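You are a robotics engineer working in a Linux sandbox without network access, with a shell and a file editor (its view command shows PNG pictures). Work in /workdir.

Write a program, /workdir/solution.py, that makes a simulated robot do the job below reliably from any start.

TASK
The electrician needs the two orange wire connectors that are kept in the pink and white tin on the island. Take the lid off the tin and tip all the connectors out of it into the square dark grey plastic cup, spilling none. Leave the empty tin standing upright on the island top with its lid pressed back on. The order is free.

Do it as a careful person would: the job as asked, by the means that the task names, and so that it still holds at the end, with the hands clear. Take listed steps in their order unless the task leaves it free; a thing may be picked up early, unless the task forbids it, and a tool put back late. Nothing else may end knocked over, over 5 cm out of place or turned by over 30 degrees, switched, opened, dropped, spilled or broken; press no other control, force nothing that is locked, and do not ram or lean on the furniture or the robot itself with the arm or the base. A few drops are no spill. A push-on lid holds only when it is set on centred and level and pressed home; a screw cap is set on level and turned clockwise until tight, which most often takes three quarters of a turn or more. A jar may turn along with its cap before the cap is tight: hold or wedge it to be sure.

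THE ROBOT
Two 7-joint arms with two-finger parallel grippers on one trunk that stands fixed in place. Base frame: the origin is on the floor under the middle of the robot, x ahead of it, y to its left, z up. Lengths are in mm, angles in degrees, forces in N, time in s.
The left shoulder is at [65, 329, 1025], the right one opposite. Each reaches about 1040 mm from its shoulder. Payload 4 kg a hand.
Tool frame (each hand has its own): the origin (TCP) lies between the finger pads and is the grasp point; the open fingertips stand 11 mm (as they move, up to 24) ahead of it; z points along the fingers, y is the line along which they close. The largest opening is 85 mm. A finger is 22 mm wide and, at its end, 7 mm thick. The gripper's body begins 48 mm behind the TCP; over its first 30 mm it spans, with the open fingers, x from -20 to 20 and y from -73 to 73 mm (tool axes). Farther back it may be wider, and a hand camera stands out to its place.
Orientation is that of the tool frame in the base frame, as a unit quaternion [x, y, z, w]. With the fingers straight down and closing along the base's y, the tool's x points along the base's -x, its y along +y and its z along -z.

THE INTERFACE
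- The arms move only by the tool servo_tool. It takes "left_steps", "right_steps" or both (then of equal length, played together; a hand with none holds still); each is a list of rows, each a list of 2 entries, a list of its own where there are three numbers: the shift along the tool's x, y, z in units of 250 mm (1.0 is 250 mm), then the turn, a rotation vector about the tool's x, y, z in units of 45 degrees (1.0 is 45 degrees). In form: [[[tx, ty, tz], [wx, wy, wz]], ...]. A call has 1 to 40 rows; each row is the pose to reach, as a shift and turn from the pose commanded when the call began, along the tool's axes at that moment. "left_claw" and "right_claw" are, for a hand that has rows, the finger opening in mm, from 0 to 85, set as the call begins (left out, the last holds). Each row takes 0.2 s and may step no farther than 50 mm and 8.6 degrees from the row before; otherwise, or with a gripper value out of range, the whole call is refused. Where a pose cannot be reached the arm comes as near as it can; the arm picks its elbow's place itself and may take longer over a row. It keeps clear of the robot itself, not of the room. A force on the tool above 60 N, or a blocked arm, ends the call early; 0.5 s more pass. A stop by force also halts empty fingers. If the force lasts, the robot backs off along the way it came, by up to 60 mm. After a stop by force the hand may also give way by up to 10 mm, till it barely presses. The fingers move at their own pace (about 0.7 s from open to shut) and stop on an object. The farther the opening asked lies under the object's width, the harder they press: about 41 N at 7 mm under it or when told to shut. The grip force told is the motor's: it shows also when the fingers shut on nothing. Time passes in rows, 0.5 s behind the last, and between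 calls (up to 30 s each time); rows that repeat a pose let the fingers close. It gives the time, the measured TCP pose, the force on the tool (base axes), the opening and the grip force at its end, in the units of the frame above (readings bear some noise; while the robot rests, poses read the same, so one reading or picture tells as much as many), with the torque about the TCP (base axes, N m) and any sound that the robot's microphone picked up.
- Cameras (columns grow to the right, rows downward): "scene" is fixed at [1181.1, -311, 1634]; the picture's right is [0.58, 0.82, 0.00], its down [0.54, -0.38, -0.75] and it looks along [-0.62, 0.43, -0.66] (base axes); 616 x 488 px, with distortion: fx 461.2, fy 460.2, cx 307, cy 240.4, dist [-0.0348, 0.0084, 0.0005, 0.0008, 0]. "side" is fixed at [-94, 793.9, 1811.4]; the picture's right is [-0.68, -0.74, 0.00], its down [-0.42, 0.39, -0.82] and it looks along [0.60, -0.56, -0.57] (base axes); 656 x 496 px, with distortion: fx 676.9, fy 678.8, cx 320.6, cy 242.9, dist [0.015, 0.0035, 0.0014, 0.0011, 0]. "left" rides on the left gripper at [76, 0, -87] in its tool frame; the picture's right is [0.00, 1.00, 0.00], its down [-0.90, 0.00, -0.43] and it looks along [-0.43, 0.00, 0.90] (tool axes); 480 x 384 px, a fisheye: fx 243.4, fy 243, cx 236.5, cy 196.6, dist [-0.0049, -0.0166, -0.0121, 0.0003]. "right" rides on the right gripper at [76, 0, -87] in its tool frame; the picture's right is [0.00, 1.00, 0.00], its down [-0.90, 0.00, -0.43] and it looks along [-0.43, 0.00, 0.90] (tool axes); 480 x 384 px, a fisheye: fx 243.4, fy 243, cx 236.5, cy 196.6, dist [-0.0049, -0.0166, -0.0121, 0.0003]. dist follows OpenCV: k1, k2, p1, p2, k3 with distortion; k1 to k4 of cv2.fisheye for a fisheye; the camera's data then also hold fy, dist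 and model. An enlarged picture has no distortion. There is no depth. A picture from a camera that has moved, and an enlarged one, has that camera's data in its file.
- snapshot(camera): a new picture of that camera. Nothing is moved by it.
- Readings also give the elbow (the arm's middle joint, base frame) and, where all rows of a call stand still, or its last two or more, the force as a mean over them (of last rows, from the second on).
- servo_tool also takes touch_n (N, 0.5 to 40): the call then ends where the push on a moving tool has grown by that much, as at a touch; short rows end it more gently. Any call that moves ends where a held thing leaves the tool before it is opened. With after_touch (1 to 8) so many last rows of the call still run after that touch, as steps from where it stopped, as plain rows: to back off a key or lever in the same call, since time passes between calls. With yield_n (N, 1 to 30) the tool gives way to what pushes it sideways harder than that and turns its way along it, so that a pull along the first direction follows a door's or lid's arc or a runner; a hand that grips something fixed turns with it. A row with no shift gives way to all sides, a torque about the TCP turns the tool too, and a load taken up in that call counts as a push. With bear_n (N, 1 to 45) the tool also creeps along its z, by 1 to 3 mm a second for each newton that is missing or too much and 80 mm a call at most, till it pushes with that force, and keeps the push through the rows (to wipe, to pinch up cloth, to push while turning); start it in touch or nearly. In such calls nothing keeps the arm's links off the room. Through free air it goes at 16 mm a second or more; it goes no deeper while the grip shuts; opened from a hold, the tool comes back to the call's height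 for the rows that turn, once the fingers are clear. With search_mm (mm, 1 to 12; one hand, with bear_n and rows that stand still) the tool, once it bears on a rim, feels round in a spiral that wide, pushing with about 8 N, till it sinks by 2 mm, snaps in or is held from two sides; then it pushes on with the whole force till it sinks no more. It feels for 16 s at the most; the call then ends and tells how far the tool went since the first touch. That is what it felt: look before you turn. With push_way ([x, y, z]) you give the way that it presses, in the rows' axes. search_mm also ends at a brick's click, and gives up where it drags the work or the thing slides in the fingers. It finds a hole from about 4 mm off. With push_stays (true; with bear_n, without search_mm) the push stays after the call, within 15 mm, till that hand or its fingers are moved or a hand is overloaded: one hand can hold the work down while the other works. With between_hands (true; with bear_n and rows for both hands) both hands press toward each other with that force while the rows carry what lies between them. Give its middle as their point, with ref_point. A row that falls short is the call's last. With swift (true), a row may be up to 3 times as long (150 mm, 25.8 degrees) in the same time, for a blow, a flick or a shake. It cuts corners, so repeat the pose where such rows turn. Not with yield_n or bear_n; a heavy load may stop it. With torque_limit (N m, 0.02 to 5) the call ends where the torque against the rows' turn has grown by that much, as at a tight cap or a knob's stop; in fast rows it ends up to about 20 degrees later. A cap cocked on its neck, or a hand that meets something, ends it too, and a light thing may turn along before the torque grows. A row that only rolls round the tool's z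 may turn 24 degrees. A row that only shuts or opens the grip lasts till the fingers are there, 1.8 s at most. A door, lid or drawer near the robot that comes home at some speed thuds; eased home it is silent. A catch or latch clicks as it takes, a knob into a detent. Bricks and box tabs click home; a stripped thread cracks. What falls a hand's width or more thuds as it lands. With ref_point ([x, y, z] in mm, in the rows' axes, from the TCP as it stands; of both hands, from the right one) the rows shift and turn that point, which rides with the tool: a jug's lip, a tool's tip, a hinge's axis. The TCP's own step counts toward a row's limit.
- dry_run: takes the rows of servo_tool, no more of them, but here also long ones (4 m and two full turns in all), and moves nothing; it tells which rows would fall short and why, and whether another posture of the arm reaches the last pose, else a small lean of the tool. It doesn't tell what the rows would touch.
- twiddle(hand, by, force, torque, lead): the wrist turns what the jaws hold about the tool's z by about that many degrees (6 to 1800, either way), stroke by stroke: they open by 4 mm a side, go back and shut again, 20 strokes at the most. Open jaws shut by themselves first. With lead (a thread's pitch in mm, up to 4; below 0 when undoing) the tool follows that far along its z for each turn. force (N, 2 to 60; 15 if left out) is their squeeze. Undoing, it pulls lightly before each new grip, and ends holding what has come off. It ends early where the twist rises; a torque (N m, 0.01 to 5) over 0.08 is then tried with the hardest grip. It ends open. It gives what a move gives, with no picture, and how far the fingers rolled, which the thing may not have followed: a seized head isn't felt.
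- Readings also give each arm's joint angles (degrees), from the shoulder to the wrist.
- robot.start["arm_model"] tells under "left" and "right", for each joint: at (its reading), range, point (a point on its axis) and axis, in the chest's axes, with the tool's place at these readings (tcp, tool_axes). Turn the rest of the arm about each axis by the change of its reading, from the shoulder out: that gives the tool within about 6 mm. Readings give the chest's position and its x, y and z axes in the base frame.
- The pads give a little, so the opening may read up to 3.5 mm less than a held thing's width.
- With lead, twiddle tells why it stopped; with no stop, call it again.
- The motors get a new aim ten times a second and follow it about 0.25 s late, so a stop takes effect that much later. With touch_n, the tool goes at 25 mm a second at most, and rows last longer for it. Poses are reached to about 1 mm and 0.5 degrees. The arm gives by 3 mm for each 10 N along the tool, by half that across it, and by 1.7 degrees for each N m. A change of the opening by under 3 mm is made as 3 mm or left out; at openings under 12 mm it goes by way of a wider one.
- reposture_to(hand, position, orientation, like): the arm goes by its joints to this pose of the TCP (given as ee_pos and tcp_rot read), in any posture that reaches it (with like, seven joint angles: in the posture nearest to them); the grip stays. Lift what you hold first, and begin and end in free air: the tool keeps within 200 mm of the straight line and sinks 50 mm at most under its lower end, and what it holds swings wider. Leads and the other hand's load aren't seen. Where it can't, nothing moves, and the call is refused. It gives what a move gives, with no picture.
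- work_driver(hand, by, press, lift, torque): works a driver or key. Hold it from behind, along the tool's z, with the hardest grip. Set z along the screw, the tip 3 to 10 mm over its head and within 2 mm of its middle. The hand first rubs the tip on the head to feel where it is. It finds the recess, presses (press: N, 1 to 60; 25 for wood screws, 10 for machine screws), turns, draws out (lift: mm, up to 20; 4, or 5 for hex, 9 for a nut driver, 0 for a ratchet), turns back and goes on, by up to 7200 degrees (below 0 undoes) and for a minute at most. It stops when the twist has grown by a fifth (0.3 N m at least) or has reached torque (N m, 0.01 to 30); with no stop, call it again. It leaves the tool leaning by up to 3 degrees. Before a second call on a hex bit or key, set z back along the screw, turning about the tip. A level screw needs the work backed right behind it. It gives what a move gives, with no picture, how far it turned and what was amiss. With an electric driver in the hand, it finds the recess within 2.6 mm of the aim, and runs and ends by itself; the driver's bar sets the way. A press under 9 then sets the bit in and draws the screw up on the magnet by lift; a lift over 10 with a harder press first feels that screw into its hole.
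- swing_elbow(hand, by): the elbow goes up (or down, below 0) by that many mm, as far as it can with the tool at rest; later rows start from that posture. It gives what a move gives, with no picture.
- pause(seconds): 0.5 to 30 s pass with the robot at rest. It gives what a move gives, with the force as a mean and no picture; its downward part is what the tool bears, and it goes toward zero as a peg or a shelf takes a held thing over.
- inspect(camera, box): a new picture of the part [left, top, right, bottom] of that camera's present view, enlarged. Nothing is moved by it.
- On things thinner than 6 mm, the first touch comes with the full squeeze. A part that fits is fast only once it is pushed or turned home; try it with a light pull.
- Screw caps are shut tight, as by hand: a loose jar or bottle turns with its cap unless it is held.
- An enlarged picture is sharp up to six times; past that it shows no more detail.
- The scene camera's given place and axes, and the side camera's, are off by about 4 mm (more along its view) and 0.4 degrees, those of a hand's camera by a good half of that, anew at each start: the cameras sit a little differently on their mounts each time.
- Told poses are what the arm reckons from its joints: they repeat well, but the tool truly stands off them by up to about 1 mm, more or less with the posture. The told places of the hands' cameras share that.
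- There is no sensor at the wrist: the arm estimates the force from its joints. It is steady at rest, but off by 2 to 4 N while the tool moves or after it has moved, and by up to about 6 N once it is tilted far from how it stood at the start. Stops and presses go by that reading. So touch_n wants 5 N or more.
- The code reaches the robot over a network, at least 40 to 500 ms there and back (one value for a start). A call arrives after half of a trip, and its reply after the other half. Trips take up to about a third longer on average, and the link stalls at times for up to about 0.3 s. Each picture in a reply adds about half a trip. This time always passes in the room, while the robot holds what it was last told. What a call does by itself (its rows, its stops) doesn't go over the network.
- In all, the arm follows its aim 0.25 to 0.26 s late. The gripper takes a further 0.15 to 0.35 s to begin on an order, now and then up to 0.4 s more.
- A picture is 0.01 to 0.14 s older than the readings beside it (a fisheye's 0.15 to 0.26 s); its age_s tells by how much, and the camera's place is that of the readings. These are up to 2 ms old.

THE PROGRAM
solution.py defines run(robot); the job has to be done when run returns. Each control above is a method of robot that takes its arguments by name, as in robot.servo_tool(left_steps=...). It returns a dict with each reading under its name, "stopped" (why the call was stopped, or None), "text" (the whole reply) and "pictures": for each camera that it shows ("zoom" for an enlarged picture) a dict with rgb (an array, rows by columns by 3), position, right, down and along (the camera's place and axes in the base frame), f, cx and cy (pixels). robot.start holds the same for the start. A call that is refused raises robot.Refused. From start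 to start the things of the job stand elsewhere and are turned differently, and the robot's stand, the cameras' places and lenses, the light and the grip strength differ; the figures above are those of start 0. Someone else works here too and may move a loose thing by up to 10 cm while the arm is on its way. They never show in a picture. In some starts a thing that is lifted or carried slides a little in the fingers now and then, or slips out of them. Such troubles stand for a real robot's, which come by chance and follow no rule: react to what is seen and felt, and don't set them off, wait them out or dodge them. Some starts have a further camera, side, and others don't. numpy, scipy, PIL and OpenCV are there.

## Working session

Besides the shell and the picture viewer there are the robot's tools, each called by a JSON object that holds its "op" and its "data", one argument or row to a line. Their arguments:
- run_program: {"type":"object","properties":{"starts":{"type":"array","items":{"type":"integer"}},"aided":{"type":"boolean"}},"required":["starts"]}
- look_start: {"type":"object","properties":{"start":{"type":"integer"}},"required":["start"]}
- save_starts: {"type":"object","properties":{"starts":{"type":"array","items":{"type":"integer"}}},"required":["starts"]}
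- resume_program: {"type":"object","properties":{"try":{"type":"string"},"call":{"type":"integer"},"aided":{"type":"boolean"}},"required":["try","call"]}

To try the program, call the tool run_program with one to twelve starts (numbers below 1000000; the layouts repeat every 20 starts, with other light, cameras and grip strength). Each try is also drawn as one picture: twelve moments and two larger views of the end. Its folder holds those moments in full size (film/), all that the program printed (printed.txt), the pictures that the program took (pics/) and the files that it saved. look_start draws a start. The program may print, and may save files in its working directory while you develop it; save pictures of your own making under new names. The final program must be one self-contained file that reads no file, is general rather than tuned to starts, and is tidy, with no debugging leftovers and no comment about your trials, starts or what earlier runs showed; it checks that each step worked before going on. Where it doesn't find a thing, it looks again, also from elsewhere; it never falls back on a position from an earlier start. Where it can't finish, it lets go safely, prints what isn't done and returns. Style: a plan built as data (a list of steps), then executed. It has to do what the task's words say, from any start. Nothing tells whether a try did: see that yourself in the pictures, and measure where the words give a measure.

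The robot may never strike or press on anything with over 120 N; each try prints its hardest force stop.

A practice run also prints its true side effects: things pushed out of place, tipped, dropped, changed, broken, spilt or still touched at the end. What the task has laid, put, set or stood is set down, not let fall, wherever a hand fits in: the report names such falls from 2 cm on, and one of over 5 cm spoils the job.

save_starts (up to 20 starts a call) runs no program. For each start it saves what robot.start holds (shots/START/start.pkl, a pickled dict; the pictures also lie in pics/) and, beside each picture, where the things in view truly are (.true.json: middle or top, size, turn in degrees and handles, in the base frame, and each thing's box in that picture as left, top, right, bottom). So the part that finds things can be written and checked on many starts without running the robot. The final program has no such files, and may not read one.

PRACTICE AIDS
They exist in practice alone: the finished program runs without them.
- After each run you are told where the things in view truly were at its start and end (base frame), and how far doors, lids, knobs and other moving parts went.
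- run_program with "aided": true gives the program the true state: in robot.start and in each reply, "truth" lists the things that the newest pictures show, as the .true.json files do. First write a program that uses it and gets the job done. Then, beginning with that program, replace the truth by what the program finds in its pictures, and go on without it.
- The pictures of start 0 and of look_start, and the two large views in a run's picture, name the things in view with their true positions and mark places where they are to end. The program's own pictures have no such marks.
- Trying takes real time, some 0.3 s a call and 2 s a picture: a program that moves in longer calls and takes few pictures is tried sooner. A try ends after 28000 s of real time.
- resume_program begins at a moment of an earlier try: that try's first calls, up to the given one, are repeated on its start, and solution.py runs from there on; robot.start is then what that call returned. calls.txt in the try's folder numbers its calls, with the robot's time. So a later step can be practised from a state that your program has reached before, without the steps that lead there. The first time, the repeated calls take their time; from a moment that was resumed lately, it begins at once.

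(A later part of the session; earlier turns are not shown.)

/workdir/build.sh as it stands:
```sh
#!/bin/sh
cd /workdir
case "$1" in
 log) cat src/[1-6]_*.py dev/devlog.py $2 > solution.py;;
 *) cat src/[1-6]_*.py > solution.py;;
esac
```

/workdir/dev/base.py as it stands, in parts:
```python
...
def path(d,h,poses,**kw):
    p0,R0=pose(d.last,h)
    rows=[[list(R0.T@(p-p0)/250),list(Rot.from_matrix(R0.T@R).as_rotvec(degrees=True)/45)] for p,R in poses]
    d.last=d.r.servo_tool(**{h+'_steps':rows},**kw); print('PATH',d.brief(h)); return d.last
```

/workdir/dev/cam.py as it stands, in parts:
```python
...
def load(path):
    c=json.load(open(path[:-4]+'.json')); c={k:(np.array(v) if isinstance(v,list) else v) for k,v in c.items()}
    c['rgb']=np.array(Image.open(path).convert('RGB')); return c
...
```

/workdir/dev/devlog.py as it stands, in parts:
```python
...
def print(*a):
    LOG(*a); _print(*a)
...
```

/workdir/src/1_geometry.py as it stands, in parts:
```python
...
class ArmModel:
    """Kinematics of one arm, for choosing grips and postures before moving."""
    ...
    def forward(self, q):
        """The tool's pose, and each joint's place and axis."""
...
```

```bash
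cd /workdir && awk '/^BIAS 0.7/{f=1} f' runs/023_start173/log.txt | awk '/dev drop/{g=1} g' | cut -c1-260 | sed -e 's/ q=\[[^]]*\]//' -e 's/cup\[[^ ]*//' | head -70
```

```text
Could not set the lid on the empty tin: dev drop
STEP put_back cpu=47
STEP lower_in_place cpu=47
STEP clear_worker cpu=47
  #434 744.2 ser l  p=[624.0,211.2,1217.9] F=[-0.3,-1.9,-1.4] M=[0.32,-0.12,0.27] w=85.2   | tin[682,205,946]y96t0  tor[694,206,906]y95t0 tor[670,204,906]y95t0 lid[503,196,899]y176t180
STEP clear_helper cpu=47
STEP take_stock cpu=47
  #435 746.2 ser l  p=[640.8,213.8,1102.0] F=[0.0,-2.1,-2.2] M=[0.29,-0.1,0.23] w=85.2   | tin[682,205,946]y96t0  tor[694,206,906]y95t0 tor[670,204,906]y95t0 lid[503,196,899]y176t180
   rec96 locate open tin: [681.4,205.6,890.7] y-84.4 q=1.00 moved=[0.3,-0.1] err=[-0.6,0.6] -0.4
  #437 749.3 ser l  p=[535.2,302.7,1102.2] F=[-1.1,-0.8,-1.4] M=[0.21,-0.29,0.11] w=85.2   | tin[682,205,946]y96t0  tor[694,206,906]y95t0 tor[670,204,906]y95t0 lid[503,196,899]y176t180
   rec97 locate lid: [498.6,190.9,881.5] y-3.5 q=0.70 moved=[-78.8,-108.7] err=[-4.4,-5.1] 0.5
  #440 752.4 ser l  p=[459.8,202.8,1102.1] F=[-0.4,-0.1,-2.5] M=[0.11,-0.05,0.08] w=85.2   | tin[682,205,946]y96t0  tor[694,206,906]y95t0 lid[503,196,899]y176t180
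   rec98 locate lid: [501.6,196.0,897.7] y-3.4 q=1.00 moved=[2.5,5.8] err=[-1.4,-0.0] 0.6
STEP take_lid cpu=48
   take_lid cost 0.2 of 8 cpu=49
  #443 756.0 ser l  p=[501.7,196.2,1050.6] F=[-1.9,-0.8,-1.2] M=[0.1,-0.25,0.1] w=85.2   | tin[682,205,946]y96t0  lid[503,196,899]y176t180
   rec99 locate lid: [502.5,196.3,897.5] y86.7 q=0.97 moved=[1.0,0.4] err=[-0.5,0.3] 0.7
  #446 758.8 ser l  p=[500.3,196.5,956.0] F=[-0.7,-0.1,-1.7] M=[0.07,-0.09,0.04] w=85.2   | tin[682,205,946]y96t0  tor[694,206,906]y95t0 lid[503,196,899]y176t180
   rec100 locate lid: [501.4,196.5,894.4] y-3.0 q=0.88 moved=[0.6,0.0] err=[-1.6,0.5] 1.0
  #449 761.1 ser l  p=[501.0,196.0,927.2] F=[-0.3,-1.8,-0.8] M=[0.27,-0.1,0.11] w=85.2   | tin[682,205,946]y96t0  lid[503,196,899]y176t180
  #450 763.9 ser l {'touch_n': 8} p=[499.7,197.3,901.1] F=[-0.9,-0.7,-1.7] M=[0.08,-0.17,0.19] w=85.2   | tin[682,205,946]y96t0  lid[503,196,899]y176t180
  #451 766.1 ser l {'left_claw': 72.0} p=[500.0,196.9,902.7] F=[-0.5,-0.8,0.6] M=[0.18,-0.02,-0.04] w=81.6   | tin[682,205,946]y96t0  lid[503,197,899]y177t180
   rec101 in_hand lid: change=[2.3,0.3,2.1] [-0.0,-1.1,-0.0] tool_in_thing=[-2.1,-0.1,10.6]
  #453 769.5 ser l  p=[501.1,196.1,1049.4] F=[-0.3,0.1,-2.3] M=[-0.07,-0.1,0.05] w=81.6   | tin[682,205,946]y96t0  lid[504,196,1046]y176t180
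   rec102 in_hand lid: change=[-0.1,0.1,-2.5] [-0.1,-0.3,-0.0] tool_in_thing=[-2.0,-0.2,13.1]
  #455 771.9 ser l  p=[605.2,198.2,1050.2] F=[0.2,-1.2,-2.4] M=[0.06,-0.01,0.06] w=81.6   | tin[682,205,946]y96t0  tor[694,206,906]y95t0 lid[608,198,1047]y-175t180
STEP set_lid_on cpu=49
  #456 773.0 ser l  p=[606.4,198.2,1051.5] F=[0.8,0.3,-2.6] M=[-0.15,0.08,0.11] w=81.6   | tin[682,205,946]y96t0  tor[694,206,906]y95t0 lid[609,198,1049]y-174t180
   rec103 in_hand lid: change=[-0.2,0.6,0.4] [0.0,-0.0,-0.0] tool_in_thing=[-1.9,-0.7,12.7]
   rec104 locate open tin: [681.3,205.7,888.7] y95.7 q=1.00 moved=[-0.0,0.1] err=[-0.7,0.7] -0.3
  #459 776.2 ser l  p=[675.0,208.9,1034.6] F=[-1.8,-2.2,-2.2] M=[0.36,-0.36,0.13] w=81.6   | tin[682,205,946]y96t0  tor[694,206,906]y95t0 tor[670,204,906]y95t0 lid[678,209,1032]y-174t170
  #460 781.2 ser l {'touch_n': 8} p=[682.1,202.2,1015.8] F=[-1.7,-1.6,-0.6] M=[0.18,-0.19,-0.05] w=81.6 stopped in row 21 (left hand): the force on the tool changed by as much as was asked; the commanded pose now l  | tin[684,203,946]y9
   rec105 in_hand lid: change=[0.2,0.0,0.4] [0.0,0.5,0.1] tool_in_thing=[-2.2,-0.7,12.3]
  #462 783.8 ser l  p=[682.0,202.3,1060.0] F=[-1.0,0.3,-2.2] M=[-0.01,-0.06,0.01] w=81.6   | tin[684,203,946]y96t0  lid[684,203,1057]y-174t178
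  #463 785.7 ser l  p=[605.6,198.1,1051.7] F=[0.3,-1.8,-3.9] M=[0.37,0.1,-0.04] w=81.6   | tin[684,203,946]y96t0  lid[608,199,1049]y-174t180
   rec106 in_hand lid: change=[-0.2,0.5,-0.5] [0.1,-0.1,-0.0] tool_in_thing=[-1.9,-1.2,12.8]
   rec107 locate open tin: [683.6,203.6,888.7] y6.1 q=1.00 moved=[2.3,-2.0] err=[-0.4,0.6] 0.1
  #466 788.9 ser l  p=[677.6,205.9,1034.7] F=[0.2,-0.6,-3.0] M=[0.06,0.03,-0.01] w=81.6   | tin[684,203,946]y96t0  tor[696,204,906]y95t0 tor[672,201,906]y96t0 lid[680,206,1032]y-174t171
  #467 793.9 ser l {'touch_n': 8} p=[684.3,200.0,1015.3] F=[0.1,-0.9,-2.0] M=[0.07,-0.01,-0.02] w=81.6 stopped in row 21 (left hand): the force on the tool changed by as much as was asked; the commanded pose now l  | tin[688,200,946]y9
   rec108 in_hand lid: change=[0.1,-0.4,0.2] [0.0,-0.2,0.0] tool_in_thing=[-2.0,-0.8,12.5]
  #469 796.5 ser l  p=[685.1,199.9,1059.3] F=[-0.2,-0.3,-2.6] M=[0.0,-0.05,0.11] w=81.6   | tin[688,200,946]y96t0  lid[688,200,1056]y-173t179
  #470 798.4 ser l  p=[607.8,195.7,1051.2] F=[0.7,-0.4,-1.9] M=[0.14,0.11,0.12] w=81.6   | tin[688,200,946]y96t0  lid[610,196,1048]y-174t180
   rec109 in_hand lid: change=[-0.1,-0.2,0.3] [0.1,-0.2,-0.0] tool_in_thing=[-1.9,-0.6,12.2]
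   rec110 locate open tin: [687.2,200.4,888.6] y6.0 q=1.00 moved=[3.5,-3.2] err=[-0.8,0.4] 0.0
  #473 801.5 ser l  p=[681.0,203.4,1033.9] F=[-1.4,0.0,-3.4] M=[-0.02,-0.21,-0.01] w=81.6   | tin[688,200,946]y96t0  tor[700,201,906]y96t0 tor[676,198,906]y96t0 lid[684,203,1031]y-173t171
  #474 806.2 ser l {'touch_n': 8} p=[688.1,196.4,1015.4] F=[-0.6,-1.0,-0.1] M=[0.04,-0.15,0.03] w=81.6 stopped in row 20 (left hand): the force on the tool changed by as much as was asked; the commanded pose now l  | tin[692,196,946]y9
   rec111 in_hand lid: change=[0.3,0.5,-0.4] [0.0,0.3,0.1] tool_in_thing=[-2.3,-1.1,12.5]
  #476 808.8 ser l  p=[688.7,197.0,1060.2] F=[-0.5,-1.3,-2.6] M=[0.17,0.01,-0.06] w=81.6   | tin[692,196,946]y96t0  lid[691,197,1057]y-174t179
  #477 810.9 ser l  p=[610.7,192.4,1050.9] F=[-0.4,-1.7,-2.0] M=[0.36,-0.09,0.03] w=81.6   | tin[692,196,946]y96t0  lid[613,193,1048]y-174t180
   rec112 in_hand lid: change=[-0.6,0.2,0.4] [0.0,-0.0,-0.1] tool_in_thing=[-1.7,-1.3,12.1]
   rec113 locate open tin: [690.8,197.2,888.6] y6.2 q=1.00 moved=[3.7,-3.3] err=[-1.2,1.2] 0.2
  #480 814.0 ser l  p=[685.4,200.2,1035.3] F=[-1.2,-1.5,-1.6] M=[0.27,-0.24,0.1] w=81.6   | tin[692,196,946]y96t0  tor[704,197,906]y96t0 tor[680,195,906]y96t0 lid[688,200,1033]y-173t171
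  #481 819.1 ser l {'touch_n': 8} p=[692.8,193.2,1015.1] F=[-0.6,-0.9,0.2] M=[0.0,0.08,0.01] w=81.6 stopped in row 21 (left hand): the force on the tool changed by as much as was asked; the commanded pose now l  | tin[696,193,947]y96t
   rec114 in_hand lid: change=[0.2,-0.8,-0.1] [0.0,-0.3,0.0] tool_in_thing=[-1.8,-0.4,12.3]
  #483 821.9 ser l  p=[692.0,192.9,1058.3] F=[-0.9,-0.3,-2.5] M=[-0.04,-0.18,0.04] w=81.6   | tin[696,193,946]y96t0  lid[694,193,1055]y-173t179
  #484 823.8 ser l  p=[615.1,189.6,1052.1] F=[0.6,-0.5,-2.4] M=[0.11,-0.02,0.08] w=81.6   | tin[696,193,946]y96t0  lid[618,190,1049]y-174t180
   rec115 in_hand lid: change=[0.0,0.4,-0.1] [0.0,0.2,-0.0] tool_in_thing=[-1.9,-0.9,12.4]
   rec116 locate open tin: [695.1,194.0,888.8] y6.1 q=1.00 moved=[4.3,-3.1] err=[-0.9,1.0] 0.1
  #487 826.9 ser l  p=[689.4,196.5,1035.2] F=[-0.4,-1.0,-2.2] M=[0.05,-0.07,0.06] w=81.6   | tin[696,193,946]y96t0  tor[708,194,906]y96t0 tor[684,192,906]y96t0 lid[692,196,1033]y-174t170
  #488 831.8 ser l {'touch_n': 8} p=[696.4,190.5,1015.4] F=[-0.7,-0.4,0.7] M=[-0.12,-0.13,-0.05] w=81.6 stopped in row 20 (left hand): the force on the tool changed by as much as was asked; the commanded pose now l  | tin[700,190,947]
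   rec117 in_hand lid: change=[0.0,-0.3,0.2] [0.0,-0.2,0.1] tool_in_thing=[-1.9,-0.6,12.2]
  #490 837.7 ser l  p=[695.4,190.5,1050.7] F=[1.3,0.4,-2.3] M=[0.0,0.18,-0.05] w=81.6   | tin[700,190,946]y96t0  lid[698,191,1048]y-173t179
  #491 838.6 ser l  p=[694.3,190.5,1053.0] F=[1.5,-0.8,-2.2] M=[0.16,0.28,-0.12] w=81.6   | tin[700,190,946]y96t0  lid[697,191,1050]y-173t179
  #492 839.8 ser l  p=[694.2,190.7,1053.3] F=[1.5,-0.7,-2.1] M=[0.13,0.29,-0.17] w=81.6   | tin[700,190,946]y96t0  lid[697,191,1050]y-173t179
Could not set the lid on the empty tin: the left hand fell short by 7 mm and 0 degrees
STEP put_back cpu=51
   lay_lid_down cost 32.0 of 39 cpu=52
  #493 844.0 ser l  p=[578.4,275.5,935.7] F=[0.0,-0.5,-2.6] M=[0.05,-0.04,0.12] w=81.6   | tin[700,190,946]y96t0  lid[580,276,933]y-173t179
  #494 847.6 ser l {'touch_n': 6.0} p=[577.5,275.3,902.8] F=[-0.2,0.8,-1.1] M=[-0.03,-0.01,0.07] w=81.6 stopped in row 14 (left hand): the force on the tool changed by as much as was asked; the commanded pose now l  | tin[700,190,94
  #495 849.8 ser l {'left_claw': 85.0} p=[577.5,275.3,902.9] F=[0.0,0.8,-2.1] M=[-0.08,-0.01,0.06] w=85.2   | tin[700,190,946]y96t0  lid[580,275,899]y-173t180
```

```bash
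cd /workdir && for s in 174 175; do echo == $s; grep -nE "^(BIAS|Could|While)|STEP (lift_f|take_stock)|thud" runs/023_start$s/log.txt | cut -c1-250 | sed -e 's/ q=\[[^]]*\]//' -e 's/cup\[[^ ]*//' | head -36; done
```

```text
== 174
25:STEP take_stock cpu=13
28:BIAS 2
84:Could not set the lid on the empty tin: dev drop
92:STEP take_stock cpu=17
97:STEP lift_fallen_lid cpu=17
113:STEP take_stock cpu=18
160:BIAS 1
161:STEP take_stock cpu=21
219:Could not set the lid on the empty tin: dev drop
225:STEP take_stock cpu=24
229:STEP lift_fallen_lid cpu=25
245:STEP take_stock cpu=26
290:BIAS 0.9
291:STEP take_stock cpu=29
346:Could not set the lid on the empty tin: dev drop
352:STEP take_stock cpu=32
355:STEP lift_fallen_lid cpu=33
370:STEP take_stock cpu=34
419:BIAS 0.7
420:STEP take_stock cpu=37
475:  #420 709.4 ser l {'left_claw': 85.0} p=[612.3,109.9,1049.4] F=[0.4,-0.5,1.2] M=[0.09,-0.12,0.09] w=85.2  thud,thud | tin[639,106,946]y89t0  tor[651,105,906]y89t0 tor[627,106,906]y89t0
476:Could not set the lid on the empty tin: dev drop
482:STEP take_stock cpu=40
502:Could not find the tin and its lid: no lid was found
508:STEP take_stock cpu=43
531:Could not find the tin and its lid: no lid was found
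537:STEP take_stock cpu=46
560:Could not find the tin and its lid: no lid was found
566:STEP take_stock cpu=49
589:Could not find the tin and its lid: no lid was found
595:STEP take_stock cpu=52
620:Could not find the tin and its lid: no lid was found
626:STEP take_stock cpu=55
651:Could not find the tin and its lid: no lid was found
657:STEP take_stock cpu=58
682:Could not find the tin and its lid: no lid was found
== 175
31:STEP take_stock cpu=13
36:BIAS 2
92:Could not set the lid on the empty tin: dev drop
100:STEP take_stock cpu=18
103:STEP lift_fallen_lid cpu=18
118:STEP take_stock cpu=20
163:BIAS 1
164:STEP take_stock cpu=23
221:Could not set the lid on the empty tin: dev drop
227:STEP take_stock cpu=27
231:STEP lift_fallen_lid cpu=28
246:STEP take_stock cpu=29
262:Could not set the lid on the empty tin: stopped in row 7 (left hand): the held thing left the tool; the commanded pose is now the measured one
270:STEP take_stock cpu=31
313:BIAS 0.9
314:STEP take_stock cpu=34
370:Could not set the lid on the empty tin: dev drop
376:STEP take_stock cpu=39
380:STEP lift_fallen_lid cpu=40
395:STEP take_stock cpu=41
438:BIAS 0.7
439:STEP take_stock cpu=44
495:Could not set the lid on the empty tin: dev drop
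501:STEP take_stock cpu=48
519:Could not find the tin and its lid: no lid was found
525:STEP take_stock cpu=52
540:Could not find the tin and its lid: no lid was found
546:STEP take_stock cpu=56
561:Could not find the tin and its lid: no lid was found
567:STEP take_stock cpu=60
582:Could not find the tin and its lid: no lid was found
588:STEP take_stock cpu=64
603:Could not find the tin and its lid: no lid was found
609:STEP take_stock cpu=67
624:Could not find the tin and its lid: no lid was found
630:STEP take_stock cpu=70
```

```bash
cd /workdir && ./build.sh && python -c "import solution" && awk 'length>120' solution.py | wc -l && wc -l solution.py && cat dev/summ.py | head -40
```

```text
0
1446 solution.py
import sys,glob,re,json,numpy as np
for d in sorted(glob.glob(f'/workdir/runs/{sys.argv[1]}*')):
    L=open(d+'/log.txt').read(); out=[d.split('/')[-1]]
    q={}
    for m in re.finditer(r'locate ([a-z ]+): .* q=([\d.]+)',L): q[m[1]]=min(q.get(m[1],1),float(m[2]))
    out.append('q '+' '.join(f'{k[:2]}{v*100:.0f}' for k,v in q.items()))
    out.append('pad '+','.join(re.findall(r'pad_offset: (\S+)',L)))
    out.append('cost '+' '.join(a[:3]+b for a,b in re.findall(r'(steady_tin|lay_lid_down|take_lid|pour) cost (\S+)',L)))
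    out.append('rep%d'%L.count(' rep ')); out.append('none%d'%L.count('NONE'))
    out.append('or '+','.join(re.findall(r'orange_share: (\S+)',L)))
    ch=[(m[1][:2],json.loads(m[2])) for m in re.finditer(r'in_hand ([a-z ]+): change=(\S+)',L)]
    out.append('slides '+' '.join(f'{n}{np.round(c).astype(int).tolist()}'.replace(' ','') for n,c in ch if np.abs(c).max()>4.5))
    step=''; ev=[]
    for l in L.split('\n'):
        if l.startswith('STEP'): step=l.split()[1]
        m=re.search(r'q=\[[^]]*\] (.*?) ([a-z,]*) \|',l)
        if m:
            z=re.search(r'p=\[[^,]*,[^,]*,([^]]*)\]',l)[1]
            if m[2]: ev.append(f'{step[:5]}:{m[2]}')
            if m[1] and ('as much as' not in m[1] or step not in('lay_lid_down','stand_tin','press_lid')): ev.append(f'{step[:7]}@{z}' + ('' if 'as much as' in m[1] else '!'+m[1][28:70]))
        if l.startswith(('Could','While','Not done','The tin')): ev.append('**'+l.split(': ')[-1][:50])
    print(' | '.join(out)); print('     ',' '.join(ev))
```

{"op": "run_program", "data": {
  "starts": [200,207]
}}

```text
start 200: the program ran to its end; ended at 417 s after 185 calls; force stops 0; side effects: none; picture: runs/024_start200/film.png
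truly, at the start (base frame, mm): tea tin middle [581.0, 210.0, 946.0], turned 90.0 degrees; parts cup middle [719.0, 301.0, 932.0], turned 9.0 degrees; island top top [1000.0, 0.0, 890.0], turned 90.0 degrees; lid middle [581.0, 210.0, 997.0], turned 90.0 degrees; fitting list middle [575.0, -95.0, 893.0], its own corners [[662.0, 58.0, 893.0], [448.0, 28.0, 893.0], [487.0, -248.0, 893.0], [701.0, -218.0, 893.0]], 100% lying open; clipboard middle [577.0, -113.0, 896.0], turned -172.0 degrees; first clipboard clip middle [597.0, -254.0, 908.0], turned to -0.0 degrees (shut 0.0, open 30.0)
truly, at the end (base frame, mm): tea tin middle [587.0, 209.0, 946.0], turned 89.0 degrees; parts cup middle [719.0, 301.0, 932.0], turned 9.0 degrees; wire connector middle [720.0, 302.0, 900.0], turned 63.0 degrees; wire connector middle [752.0, 269.0, 900.0], turned -129.0 degrees; island top top [1000.0, 0.0, 890.0], turned 90.0 degrees; lid middle [587.0, 209.0, 997.0], turned 89.0 degrees; glue bottle middle [688.0, 427.0, 982.0], turned 55.0 degrees; first clipboard clip middle [597.0, -254.0, 908.0], turned to -0.0 degrees (shut 0.0, open 30.0); clipboard middle [577.0, -113.0, 896.0], turned -172.0 degrees; fitting list middle [575.0, -95.0, 893.0], its own corners [[662.0, 58.0, 893.0], [448.0, 28.0, 893.0], [487.0, -248.0, 893.0], [701.0, -218.0, 893.0]], 100% lying open; tape measure middle [793.0, 439.0, 929.0], turned 80.0 degrees; island pan unit upper drawer middle [648.0, 272.0, 775.0], slid to 0.0 (shut 0.0, open 454.0)
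truly, parts that move: first clipboard clip turns from 0 (shut) to 30 (open) degrees: -0 at the start, -0 to -0 on the way, -0 at the end; red tape measure hook slides from 0 (shut) to 75 (open) mm: -0 at the start, -0 to -0 on the way, -0 at the end; island pan unit upper drawer slides from 0 (shut) to 454 (open) mm: 0 at the start, 0 to 0 on the way, 0 at the end; yellow tape measure hook slides from 0 (shut) to 75 (open) mm: -0 at the start, -0 to -0 on the way, -0 at the end; island pan unit centre drawer slides from 0 (shut) to 454 (open) mm: 0 at the start, 0 to 0 on the way, 0 at the end; island linen unit upper drawer slides from 0 (shut) to 454 (open) mm: 0 at the start, 0 to 0 on the way, 0 at the end
Could not tip the connectors into the cup: the left hand fell short by 4 mm and 4 degrees
Done: the connectors are in the cup and the empty tin stands shut.

start 207: the program ran to its end; ended at 284 s after 134 calls; force stops 0; side effects: none; picture: runs/024_start207/film.png
truly, at the start (base frame, mm): tea tin middle [573.0, -277.0, 946.0], turned 45.0 degrees; parts cup middle [723.0, -514.0, 932.0], turned -8.0 degrees; island top top [742.0, -743.0, 890.0], turned 45.0 degrees; lid middle [573.0, -277.0, 997.0], turned 45.0 degrees; fitting list middle [375.0, -509.0, 893.0], its own corners [[545.0, -463.0, 893.0], [372.0, -333.0, 893.0], [204.0, -555.0, 893.0], [377.0, -685.0, 893.0]], 100% lying open; clipboard middle [364.0, -523.0, 896.0], turned 143.0 degrees
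truly, at the end (base frame, mm): tea tin middle [577.0, -276.0, 946.0], turned 45.0 degrees; parts cup middle [723.0, -514.0, 932.0], turned -8.0 degrees; wire connector middle [731.0, -491.0, 900.0], turned 108.0 degrees; wire connector middle [708.0, -539.0, 906.0], turned 172.0 degrees; island top top [742.0, -743.0, 890.0], turned 45.0 degrees; lid middle [577.0, -276.0, 997.0], turned 45.0 degrees; glue bottle middle [824.0, -220.0, 982.0], turned 10.0 degrees; fitting list middle [375.0, -509.0, 893.0], its own corners [[545.0, -463.0, 893.0], [372.0, -333.0, 893.0], [204.0, -555.0, 893.0], [377.0, -685.0, 893.0]], 100% lying open; clipboard middle [364.0, -523.0, 896.0], turned 143.0 degrees; island pan unit upper drawer middle [686.0, -301.0, 775.0], slid to 0.0 (shut 0.0, open 454.0)
truly, parts that move: red tape measure hook slides from 0 (shut) to 75 (open) mm: -0 at the start, -0 to -0 on the way, -0 at the end; island pan unit upper drawer slides from 0 (shut) to 454 (open) mm: 0 at the start, 0 to 0 on the way, 0 at the end; first clipboard clip turns from 0 (shut) to 30 (open) degrees: -0 at the start, -0 to -0 on the way, -0 at the end; island pan unit centre drawer slides from 0 (shut) to 454 (open) mm: 0 at the start, 0 to 0 on the way, 0 at the end; yellow tape measure hook slides from 0 (shut) to 75 (open) mm: -0 at the start, -0 to -0 on the way, -0 at the end
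Done: the connectors are in the cup and the empty tin stands shut.
```

```bash
cd /workdir && ls runs/024_start200 && sed -n '60,110p' runs/024_start200/calls.txt | cut -c1-200
```

```text
calls.txt
film
film.png
pics
printed.txt
solution.py
60 118.0 s servo_tool
61 121.1 s servo_tool
62 123.5 s servo_tool
63 125.5 s servo_tool
64 127.3 s servo_tool
65 129.8 s servo_tool
66 132.0 s servo_tool
67 134.2 s servo_tool
68 138.6 s servo_tool
69 139.8 s swing_elbow
70 141.8 s swing_elbow
71 148.7 s servo_tool
72 149.2 s snapshot
73 151.9 s servo_tool
74 153.3 s swing_elbow
75 153.8 s snapshot
76 156.8 s swing_elbow
77 161.0 s servo_tool
78 162.3 s swing_elbow
79 162.9 s snapshot
80 165.1 s servo_tool
81 165.6 s snapshot
82 167.4 s servo_tool
83 172.3 s servo_tool
84 175.0 s servo_tool
85 175.5 s snapshot
86 178.8 s servo_tool
87 179.4 s snapshot
88 186.1 s servo_tool
89 186.6 s snapshot
90 187.4 s snapshot
91 195.9 s servo_tool
92 197.3 s servo_tool
93 198.7 s servo_tool
94 207.7 s servo_tool
95 209.7 s servo_tool
96 210.2 s snapshot
97 212.2 s servo_tool
98 218.3 s servo_tool
99 220.8 s servo_tool
100 224.6 s servo_tool
101 227.0 s servo_tool
102 231.0 s swing_elbow
103 235.7 s servo_tool
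104 237.0 s swing_elbow
105 239.0 s servo_tool
106 246.2 s reposture_to
107 248.2 s servo_tool
108 248.7 s snapshot
109 253.0 s servo_tool
110 254.4 s swing_elbow
```

View /workdir/runs/024_start200/film.png

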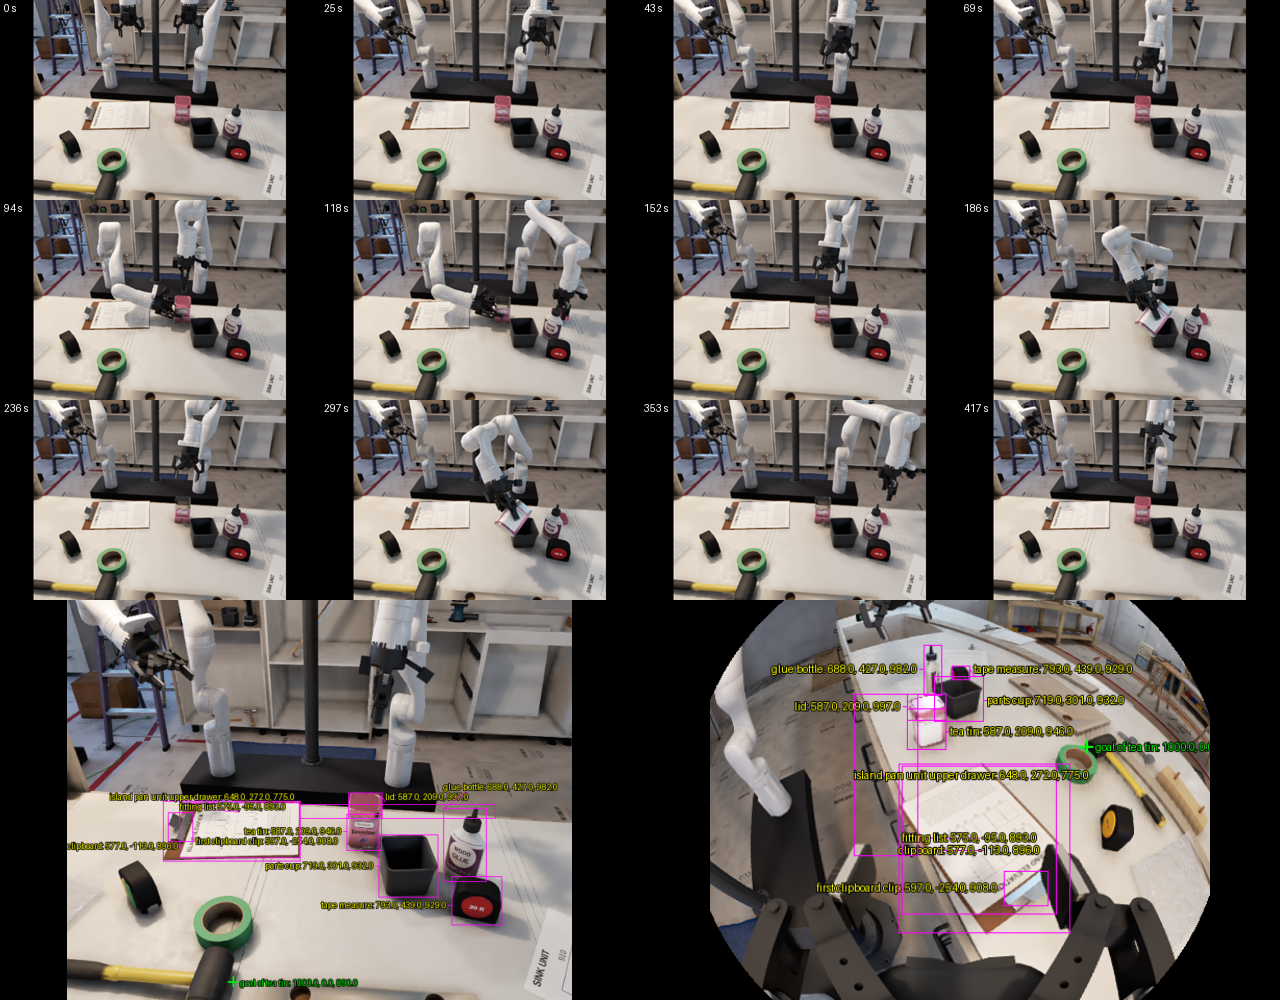

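```bash
cd /workdir && cp solution.py /tmp/plain_024.py && ./build.sh log
```

```text
(no output)
```

{"op": "run_program", "data": {
  "starts": [200],
  "aided": true
}}

```text
start 200: the program ran to its end; ended at 317 s after 148 calls; force stops 0; side effects: none; picture: runs/025_start200/film.png
truly, at the start (base frame, mm): tea tin middle [581.0, 210.0, 946.0], turned 90.0 degrees; parts cup middle [719.0, 301.0, 932.0], turned 9.0 degrees; island top top [1000.0, 0.0, 890.0], turned 90.0 degrees; lid middle [581.0, 210.0, 997.0], turned 90.0 degrees; fitting list middle [575.0, -95.0, 893.0], its own corners [[662.0, 58.0, 893.0], [448.0, 28.0, 893.0], [487.0, -248.0, 893.0], [701.0, -218.0, 893.0]], 100% lying open; clipboard middle [577.0, -113.0, 896.0], turned -172.0 degrees; first clipboard clip middle [597.0, -254.0, 908.0], turned to -0.0 degrees (shut 0.0, open 30.0)
truly, at the end (base frame, mm): tea tin middle [585.0, 208.0, 946.0], turned 90.0 degrees; parts cup middle [719.0, 301.0, 932.0], turned 9.0 degrees; wire connector middle [726.0, 329.0, 900.0], turned -126.0 degrees; wire connector middle [751.0, 275.0, 900.0], turned 111.0 degrees; island top top [1000.0, 0.0, 890.0], turned 90.0 degrees; lid middle [585.0, 208.0, 997.0], turned 90.0 degrees; glue bottle middle [688.0, 427.0, 982.0], turned 55.0 degrees; first clipboard clip middle [597.0, -254.0, 908.0], turned to -0.0 degrees (shut 0.0, open 30.0); clipboard middle [577.0, -113.0, 896.0], turned -172.0 degrees; fitting list middle [575.0, -95.0, 893.0], its own corners [[662.0, 58.0, 893.0], [448.0, 28.0, 893.0], [487.0, -248.0, 893.0], [701.0, -218.0, 893.0]], 100% lying open; tape measure middle [793.0, 439.0, 929.0], turned 80.0 degrees; island pan unit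 upper drawer middle [648.0, 272.0, 775.0], slid to 0.0 (shut 0.0, open 454.0)
truly, parts that move: first clipboard clip turns from 0 (shut) to 30 (open) degrees: -0 at the start, -0 to -0 on the way, -0 at the end; red tape measure hook slides from 0 (shut) to 75 (open) mm: -0 at the start, -0 to -0 on the way, -0 at the end; island pan unit upper drawer slides from 0 (shut) to 454 (open) mm: 0 at the start, 0 to 0 on the way, 0 at the end; yellow tape measure hook slides from 0 (shut) to 75 (open) mm: -0 at the start, -0 to -0 on the way, -0 at the end; island pan unit centre drawer slides from 0 (shut) to 454 (open) mm: 0 at the start, 0 to 0 on the way, 0 at the end; island linen unit upper drawer slides from 0 (shut) to 454 (open) mm: 0 at the start, 0 to 0 on the way, 0 at the end
Done: the connectors are in the cup and the empty tin stands shut.
```

```bash
cd /workdir && python dev/summ.py 025 && grep NEAR runs/025_start200/log.txt; awk '/STEP take_tin/{f=1} /STEP check_cup/{f=0} f' runs/025_start200/log.txt | sed -e 's/ F=[^ ]* M=[^ ]*//' -e 's/|.*//' | cut -c1-150; ls runs/024_start200/pics | head -50 | tr '\n' ' '
```

```text
025_start200 | q sh98 cu63 op95 li100 | pad -2.63 | cost ste6.4 lay3.7 pou6.7 tak0.7 | rep0 | none0 | or 0.0,0.0413 | slides 
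      pull_:pop empty:thud set_lid@1002.9 press:snap
   NEAR parts cup 22 in empty_tin
   NEAR parts cup 22 in empty_tin
STEP take_tin cpu=15
  #70 143.7 swi l {'by': 250} p=[555.4,494.3,1045.0] w=85.2 q=[-16,30,4,67,-2,84,-70]   
  #71 150.6 ser l  p=[678.5,300.1,1101.1] w=85.2 q=[-6,29,-16,62,9,70,-5]   
  #72 151.9 swi l {'by': 250} p=[678.4,300.2,1101.3] w=85.2 q=[-6,29,-16,62,9,70,-5]   
   rec8 locate cup: [721.2,301.1,892.1] y8.8 q=0.92 moved=[0.9,3.0] err=[2.2,0.1] -0.2
  #74 154.3 swi l {'by': 250} p=[678.4,300.2,1101.2] w=85.2 q=[-6,29,-16,62,9,70,-5]   
  #75 156.6 ser l  p=[541.5,220.8,1103.0] w=85.2 q=[-4,12,-20,87,5,62,-4]   
  #76 158.0 swi l {'by': 250} p=[541.9,220.9,1102.7] w=85.2 q=[-4,12,-20,87,5,62,-4]   
   rec9 locate open tin: [582.9,209.1,890.8] y89.5 q=1.00 moved=[0.6,-1.5] err=[1.9,-0.9] -0.5
   pour cost 6.7 face -1 dip 25.0 az 47 side 1 h 1020.0
  #78 161.1 swi l {'by': 250} p=[541.9,220.9,1102.7] w=85.2 q=[-4,12,-20,87,5,62,-4]   
  #79 165.6 ser l  p=[573.5,209.0,1075.8] w=85.2 q=[80,10,62,133,-32,-22,14]   
  #80 168.1 swi l {'by': 250} p=[574.3,209.0,1076.0] w=85.2 q=[49,7,25,132,-46,-28,29]   
   rec10 locate open tin: [582.7,208.9,890.4] y-90.2 q=1.00 moved=[-0.2,-0.2] err=[1.7,-1.1] -0.2
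  #82 170.7 ser l  p=[573.1,209.0,1033.7] w=85.2 q=[45,14,21,136,-35,-35,15]   
   rec11 locate open tin: [582.4,208.7,891.1] y-0.1 q=0.95 moved=[-0.4,-0.2] err=[1.4,-1.3] -0.1
  #84 172.9 ser l  p=[573.1,208.9,1034.1] w=85.2 q=[45,14,21,136,-35,-35,15]   
  #85 177.7 ser l {'touch_n': 8} p=[573.7,208.2,945.7] w=85.2 q=[39,31,15,141,-24,-53,-4]   
  #86 180.1 ser l {'left_claw': 64.0} p=[573.9,208.1,946.2] w=73.6 q=[39,31,15,141,-24,-53,-4]   
   rec12 in_hand open tin: change=[-1.1,-1.0,2.0] [0.1,-0.1,-0.1] tool_in_thing=[-7.2,0.4,54.2]
STEP empty_tin cpu=17
  #88 183.9 ser l  p=[575.0,209.1,1074.9] w=73.6 q=[49,8,25,132,-47,-28,30]   
   rec13 in_hand open tin: change=[0.1,0.3,-0.8] [0.0,-0.1,0.0] tool_in_thing=[-7.2,0.1,55.1]
  #90 190.9 ser l  p=[789.9,242.8,1079.5] w=73.6 q=[25,51,13,34,-154,-78,40]   
   rec14 in_hand open tin: change=[-0.3,-0.8,-0.0] [0.1,-0.1,-0.1] tool_in_thing=[-6.8,1.0,55.1]
   rec15 locate cup: [714.8,301.7,884.4] y-81.1 q=0.63 moved=[-6.4,0.6] err=[-4.2,0.7] -0.1
   NEAR parts cup 22 in empty_tin
  #93 200.8 ser l  p=[733.8,296.8,1075.2] w=73.6 q=[62,60,62,88,-124,-38,-95]  thud 
  #94 202.7 ser l  p=[733.8,296.8,1075.2] w=73.6 q=[62,60,62,88,-124,-38,-95]   
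   NEAR parts cup 22 in empty_tin
  #95 207.8 ser l  p=[789.3,240.1,1079.0] w=73.6 q=[24,50,7,35,-148,-79,38]   
   rec16 in_hand open tin: change=[4.4,-0.5,3.5] [-0.0,-0.0,-0.0] tool_in_thing=[-11.2,1.4,51.6]
   orange_share: 0.0
STEP stand_tin cpu=17
  #98 215.5 ser l  p=[570.9,209.6,1071.4] w=73.6 q=[32,8,5,132,-51,-32,33]   
   rec17 in_hand open tin: change=[0.6,0.9,0.3] [-0.0,0.0,0.1] tool_in_thing=[-11.9,0.5,51.3]
  #100 217.8 ser l  p=[571.1,209.3,1036.8] w=73.6 q=[29,13,3,135,-41,-37,22]   
  #101 224.1 ser l {'touch_n': 6.0} p=[570.8,209.7,943.5] w=73.6 q=[27,31,0,141,-29,-59,4] stopped in row 26 (left hand): the force on the tool change
  #102 226.4 ser l {'left_claw': 85.0} p=[570.8,209.7,943.7] w=85.2 q=[27,31,0,141,-29,-57,4]   
  #103 230.2 ser l  p=[570.5,209.7,1043.9] w=85.2 q=[30,12,4,135,-42,-36,24]   
000_left.json 000_left.png 000_right.json 000_right.png 000_scene.json 000_scene.png 000_side.json 000_side.png 009_left.json 009_left.png 010_zoom.json 010_zoom.png 016_left.json 016_left.png 018_left.json 018_left.png 020_left.json 020_left.png 026_left.json 026_left.png 028_left.json 028_left.png 031_left.json 031_left.png 036_left.json 036_left.png 038_left.json 038_left.png 041_left.json 041_left.png 046_left.json 046_left.png 047_zoom.json 047_zoom.png 056_left.json 056_left.png 057_zoom.json 057_zoom.png 059_left.json 059_left.png 060_zoom.json 060_zoom.png 063_left.json 063_left.png 065_zoom.json 065_zoom.png 067_left.json 067_left.png 068_zoom.json 068_zoom.png 
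```

```bash
cd /workdir && cat > solution.py <<'EOF'
def run(robot):
    s = robot.start
    print({k: v for k, v in s.items() if k.startswith('left_') or k == 'stopped'})
    print(s['text'][:700])
    print(robot.dry_run(left_steps=[[[0, 0, 0], [0, 0, -0.1]], [[0, 0, 0], [0, 0, 0.1]]])['text'][:600])
EOF
```

```text
(no output)
```

{"op": "resume_program", "data": {
  "try": "024_start200",
  "call": 91
}}

```text
start 200: the program ran to its end; ended at 197 s after 1 calls; force stops 0; side effects: tea tin tipped; tea tin is still touched; picture: runs/026_start200/film.png
truly, at the start (base frame, mm): tea tin middle [581.0, 210.0, 946.0], turned 90.0 degrees; parts cup middle [719.0, 301.0, 932.0], turned 9.0 degrees; island top top [1000.0, 0.0, 890.0], turned 90.0 degrees; lid middle [581.0, 210.0, 997.0], turned 90.0 degrees; fitting list middle [575.0, -95.0, 893.0], its own corners [[662.0, 58.0, 893.0], [448.0, 28.0, 893.0], [487.0, -248.0, 893.0], [701.0, -218.0, 893.0]], 100% lying open; clipboard middle [577.0, -113.0, 896.0], turned -172.0 degrees; first clipboard clip middle [597.0, -254.0, 908.0], turned to -0.0 degrees (shut 0.0, open 30.0)
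truly, at the end (base frame, mm): tea tin middle [744.0, 305.0, 1070.0], turned -48.0 degrees; parts cup middle [719.0, 301.0, 932.0], turned 9.0 degrees; island top top [1000.0, 0.0, 890.0], turned 90.0 degrees; glue bottle middle [688.0, 427.0, 982.0], turned 55.0 degrees; tape measure middle [793.0, 439.0, 929.0], turned 80.0 degrees; red tape measure hook middle [797.0, 460.0, 901.0], slid to -0.0 (shut 0.0, open 75.0); island pan unit upper drawer middle [648.0, 272.0, 775.0], slid to 0.0 (shut 0.0, open 454.0); lid middle [554.0, 493.0, 899.0], turned 90.0 degrees; first clipboard clip middle [597.0, -254.0, 908.0], turned to -0.0 degrees (shut 0.0, open 30.0); clipboard middle [577.0, -113.0, 896.0], turned -172.0 degrees; bored flap door middle [1090.0, 230.0, 899.0], turned 92.0 degrees; fitting list middle [575.0, -95.0, 893.0], its own corners [[662.0, 58.0, 893.0], [448.0, 28.0, 893.0], [487.0, -248.0, 893.0], [701.0, -218.0, 893.0]], 100% lying open; tape roll middle [889.0, -51.0, 908.0], turned 90.0 degrees
truly, parts that move: first clipboard clip turns from 0 (shut) to 30 (open) degrees: -0 at the start, -0 to -0 on the way, -0 at the end; red tape measure hook slides from 0 (shut) to 75 (open) mm: -0 at the start, -0 to -0 on the way, -0 at the end; island pan unit upper drawer slides from 0 (shut) to 454 (open) mm: 0 at the start, 0 to 0 on the way, 0 at the end; yellow tape measure hook slides from 0 (shut) to 75 (open) mm: -0 at the start, -0 to -0 on the way, -0 at the end; island pan unit centre drawer slides from 0 (shut) to 454 (open) mm: 0 at the start, 0 to 0 on the way, 0 at the end; island linen unit upper drawer slides from 0 (shut) to 454 (open) mm: 0 at the start, 0 to 0 on the way, 0 at the end
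{'stopped': None, 'left_ee_pos': [737.6, 297.8, 1072.1], 'left_tcp_rot': [-0.114, 0.751, 0.408, 0.507], 'left_ft_force': [0.4, -1.5, -1.2], 'left_moment': [-0.35, 0.66, 0.37], 'left_gripper_width': 73.6, 'left_finger_force': 27.5, 'left_joint angles': [47.6, 110.9, 151.2, 86.6, -87.4, 71.3, -175.3], 'left_elbow': [337.0, 52.1, 872.1]}
time_s: 195.9
left_ee_pos: [737.6, 297.8, 1072.1]
left_tcp_rot: [-0.114, 0.751, 0.408, 0.507]
left_ft_force: [0.4, -1.5, -1.2]
left_moment: [-0.35, 0.66, 0.37]
left_gripper_width: 73.6
left_finger_force: 27.5
left_joint angles: [47.6, 110.9, 151.2, 86.6, -87.4, 71.3, -175.3]
left_elbow: [337.0, 52.1, 872.1]
left hand out of reach, approached as far as the arm can: row 35 (row 35: joint 7 at its end (1 is at the shoulder); short by 3.0 mm and 3.0 degrees)
right_ee_pos: [437.5, -269.0, 1227.7]
right_tcp_rot: [0.732, 0.459, 0.427, -0.266]
right_ft_force: [0.0, 1.0, -2.2]
right_moment: [0.23, -0.27, -0.06]
right_gripper_width: 85.2
right_finger_force: 0.1
right_joint angles: [-9.4, 0.5, 26.2, 10
left hand would fall short: row 1 (row 1: joint 7 at its end (1 is at the shoulder); short by 0.0 mm and 4.0 degrees; another posture of the arm reaches the last pose)
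```

```bash
cd /workdir && ./build.sh && cat > /tmp/el.py <<'EOF'
import glob,re,json,sys,pickle,numpy as np
sys.path.insert(0,'/workdir'); import solution as S
st=pickle.load(open(sorted(glob.glob('/workdir/shots/*/start.pkl'))[0],'rb'))
arms={h[0]:S.ArmModel(st,h) for h in('left','right')}
print(np.degrees([arms['l'].low,arms['l'].high]).round())
for d in sorted(glob.glob('/workdir/runs/01[2389]_*'))+sorted(glob.glob('/workdir/runs/02[5]_*')):
    step=''; low=(9999,); pour=[]; pc=''
    for l in open(d+'/log.txt'):
        if l.startswith('STEP'): step=l.split()[1]
        if 'pour cost' in l and not pc: pc=l.strip()[10:]
        m=re.search(r'#\d+ \S+ \w+ (\w) .*q=(\[[^]]*\])',l)
        if m:
            q=np.array(json.loads(m[2])); e=arms[m[1]].forward(np.radians(q))[1][3]
            low=min(low,(int(e[2]),step,int(e[0])))
            if step=='empty_tin' and len(pour)<3: pour.append(m[2])
    print(d[-8:].strip('_t'),low,pc,' '.join(pour))
EOF
python /tmp/el.py
```

```text
[[-175. -126. -175.    2. -175. -117. -175.]
 [ 175.  126.  175.  145.  175.  117.  175.]]
start100 (1223, 'empty_tin', 236) 7.1 face -1 dip 25.0 az 47 side 1 h 1020.0 [61,8,39,133,-40,-28,22] [26,50,14,36,-154,-78,41] [63,61,64,90,-125,-37,-93]
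start101 (1222, 'release_tin', 404) 59.5 face 270 dip 33.0 az -37 side 1 h 1020.0 [-24,45,-22,63,-41,85,105] [25,40,28,56,-43,57,-39] [-2,47,1,94,-135,64,1]
start105 (1188, 'release_tin', 391) 1.0 face 0 dip 25.0 az -12 side -1 h 1020.0 [29,10,26,128,-8,-21,1] [-23,46,-58,63,49,50,55] [-26,55,-60,107,171,54,23]
start109 (1259, 'release_tin', 389) 0.4 face 1 dip 25.0 az -21 side -1 h 1020.0 [72,14,44,127,-57,-27,31] [6,54,-30,31,25,58,72] [42,51,41,88,12,-42,113]
start112 (1247, 'release_tin', 404) 3.1 face -1 dip 25.0 az 10 side -1 h 1020.0 [44,18,9,118,115,34,-138] [4,51,-36,40,53,62,28] [21,51,-9,75,126,50,19]
start116 (1222, 'release_tin', 396) 6.9 face 0 dip 25.0 az -6 side 1 h 1020.0 [44,12,27,127,-37,-26,21] [40,36,45,71,-33,43,-59] [-26,48,-52,109,-12,-55,-110]
start122 (1265, 'release_tin', 379) 0.0 face 270 dip 25.0 az -22 side 1 h 1020.0 [-22,37,-16,83,125,-81,-62] [33,44,7,46,1,50,-81] [10,44,-19,95,-5,-43,-136]
start123 (1195, 'release_tin', 395) 8.2 face 90 dip 25.0 az 22 side -1 h 1110.0 [35,57,22,26,47,117,-93] [-8,52,-35,38,50,63,34] [10,51,-6,77,128,49,16]
start124 (1277, 'clear_helper', 373) 0.0 face 270 dip 25.0 az -14 side 1 h 1020.0 [-24,36,-17,86,126,-81,-60] [26,41,9,54,-1,46,-80] [-1,44,-24,100,-4,-48,-133]
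start126 (1195, 'release_tin', 398) 4.4 face 89 dip 25.0 az 10 side -1 h 1020.0 [34,57,10,42,50,110,-110] [4,53,-37,35,53,64,35] [21,51,-10,74,128,49,19]
start128 (1253, 'release_tin', 377) 0.3 face 270 dip 25.0 az -15 side 1 h 1020.0 [-25,40,-14,77,127,-88,-62] [41,32,28,73,-16,39,-71] [-9,41,-36,113,-8,-56,-126]
start130 (1217, 'empty_tin', 214) 4.4 face 0 dip 25.0 az 42 side 1 h 1020.0 [77,11,45,130,-60,-30,34] [30,52,12,32,-153,-80,41] [67,62,66,88,-128,-36,-91]
start131 (1236, 'take_tin', 108) 4.0 face -1 dip 33.0 az -9 side 1 h 1110.0 [62,11,32,100,50,28,-68] [26,40,20,55,-10,49,-84] [-17,51,-38,108,2,-65,-125]
start133 (1175, 'steady_tin', 423) 0.8 face -1 dip 25.0 az -4 side -1 h 1020.0 [44,20,32,118,-20,-19,4] [-20,50,-47,48,41,53,60] [-27,55,-53,94,169,44,21]
start134 (1240, 'steady_tin', 405) 0.1 face 0 dip 25.0 az -10 side -1 h 1020.0 [69,22,40,117,-66,-24,36] [-16,45,-41,55,33,48,63] [37,47,47,102,14,-50,112]
start135 (1141, 'empty_tin', 294) 6.5 face 270 dip 25.0 az 10 side -1 h 1020.0 [-24,42,-20,79,129,-79,-64] [24,11,8,129,7,-25,-6] [25,56,47,32,-29,62,57]
start137 (1222, 'release_tin', 401) 4.5 face -0 dip 33.0 az 12 side -1 h 1020.0 [26,11,4,118,104,18,-117] [-2,42,-33,56,48,58,37] [21,47,-8,95,137,66,2]
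start139 (1103, 'take_tin', 347) 3.1 face 269 dip 33.0 az 22 side -1 h 1020.0 [-14,37,3,74,126,-92,-62] [-12,46,-38,49,51,62,40] [9,49,-12,91,138,65,6]
start163 (1195, 'release_tin', 395) 7.3 face 90 dip 25.0 az 23 side -1 h 1110.0 [34,57,18,26,50,118,-93] [-8,52,-35,38,52,62,33] [10,51,-7,76,127,49,17]
start166 (1055, 'empty_tin', 273) 6.1 face 1 dip 33.0 az 10 side -1 h 1020.0 [53,10,49,122,-1,-5,-8] [17,57,20,21,-4,68,61] [61,85,91,78,8,-8,60]
start160 (1197, 'empty_tin', 236) 6.6 face -0 dip 25.0 az 47 side 1 h 1020.0 [59,14,39,136,-29,-32,8] [46,8,22,133,-45,-31,27] [25,51,12,34,-153,-79,41]
start161 (1222, 'release_tin', 401) 0.0 face 0 dip 25.0 az -12 side -1 h 1020.0 [33,13,9,125,-47,-29,30] [-11,42,-32,57,25,45,67] [37,46,42,102,12,-50,116]
start162 (1265, 'steady_tin', 377) 0.0 face 270 dip 25.0 az -22 side 1 h 1020.0 [-22,37,-14,83,124,-82,-62] [31,44,3,46,4,50,-82] [12,44,-16,95,-5,-44,-138]
start164 (1278, 'release_tin', 190) 0.0 face 270 dip 25.0 az -14 side 1 h 1020.0 [-24,37,-18,86,126,-80,-60] [27,42,10,52,-1,46,-81] [4,42,-18,98,-6,-45,-136]
start165 (1189, 'release_tin', 398) 1.0 face 0 dip 33.0 az -12 side -1 h 1020.0 [35,8,32,122,-6,-6,0] [-16,44,-45,57,36,51,72] [43,51,50,112,4,-65,114]
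start167 (1213, 'release_tin', 145) 0.0 face 44 dip 25.0 az -15 side -1 h 1020.0 [-34,16,-10,118,98,-56,-53] [12,29,29,77,-15,37,-71] [-37,38,-33,117,-8,-57,-129]
start168 (1253, 'release_tin', 377) 0.1 face 270 dip 25.0 az -15 side 1 h 1020.0 [-27,39,-15,79,128,-86,-62] [40,31,27,73,-15,40,-71] [-10,41,-37,114,-8,-56,-126]
start169 (1259, 'release_tin', 385) 0.4 face 1 dip 25.0 az -21 side -1 h 1020.0 [59,13,28,127,-60,-32,34] [6,53,-25,34,20,56,72] [42,50,39,88,12,-40,115]
start170 (1230, 'empty_tin', 217) 4.4 face -0 dip 25.0 az 42 side 1 h 1020.0 [69,10,36,131,-60,-31,35] [31,52,14,32,-154,-79,41] [66,60,62,87,-124,-38,-93]
start200 (1230, 'empty_tin', 240) 6.7 face -1 dip 25.0 az 47 side 1 h 1020.0 [49,8,25,132,-47,-28,30] [25,51,13,34,-154,-78,40] [62,60,62,88,-124,-38,-95]
```

```bash
cd /workdir && cat > solution.py <<'EOF'
import pickle
def run(robot):
    s = robot.start
    print({k: v for k, v in s.items() if k in ('left_ee_pos', 'left_tcp_rot', 'left_joint angles', 'left_elbow')})
EOF
ls shots | tr '\n' ' '
```

```text
0 1 10 11 12 13 14 15 16 17 18 19 2 3 4 5 6 7 8 9 
```

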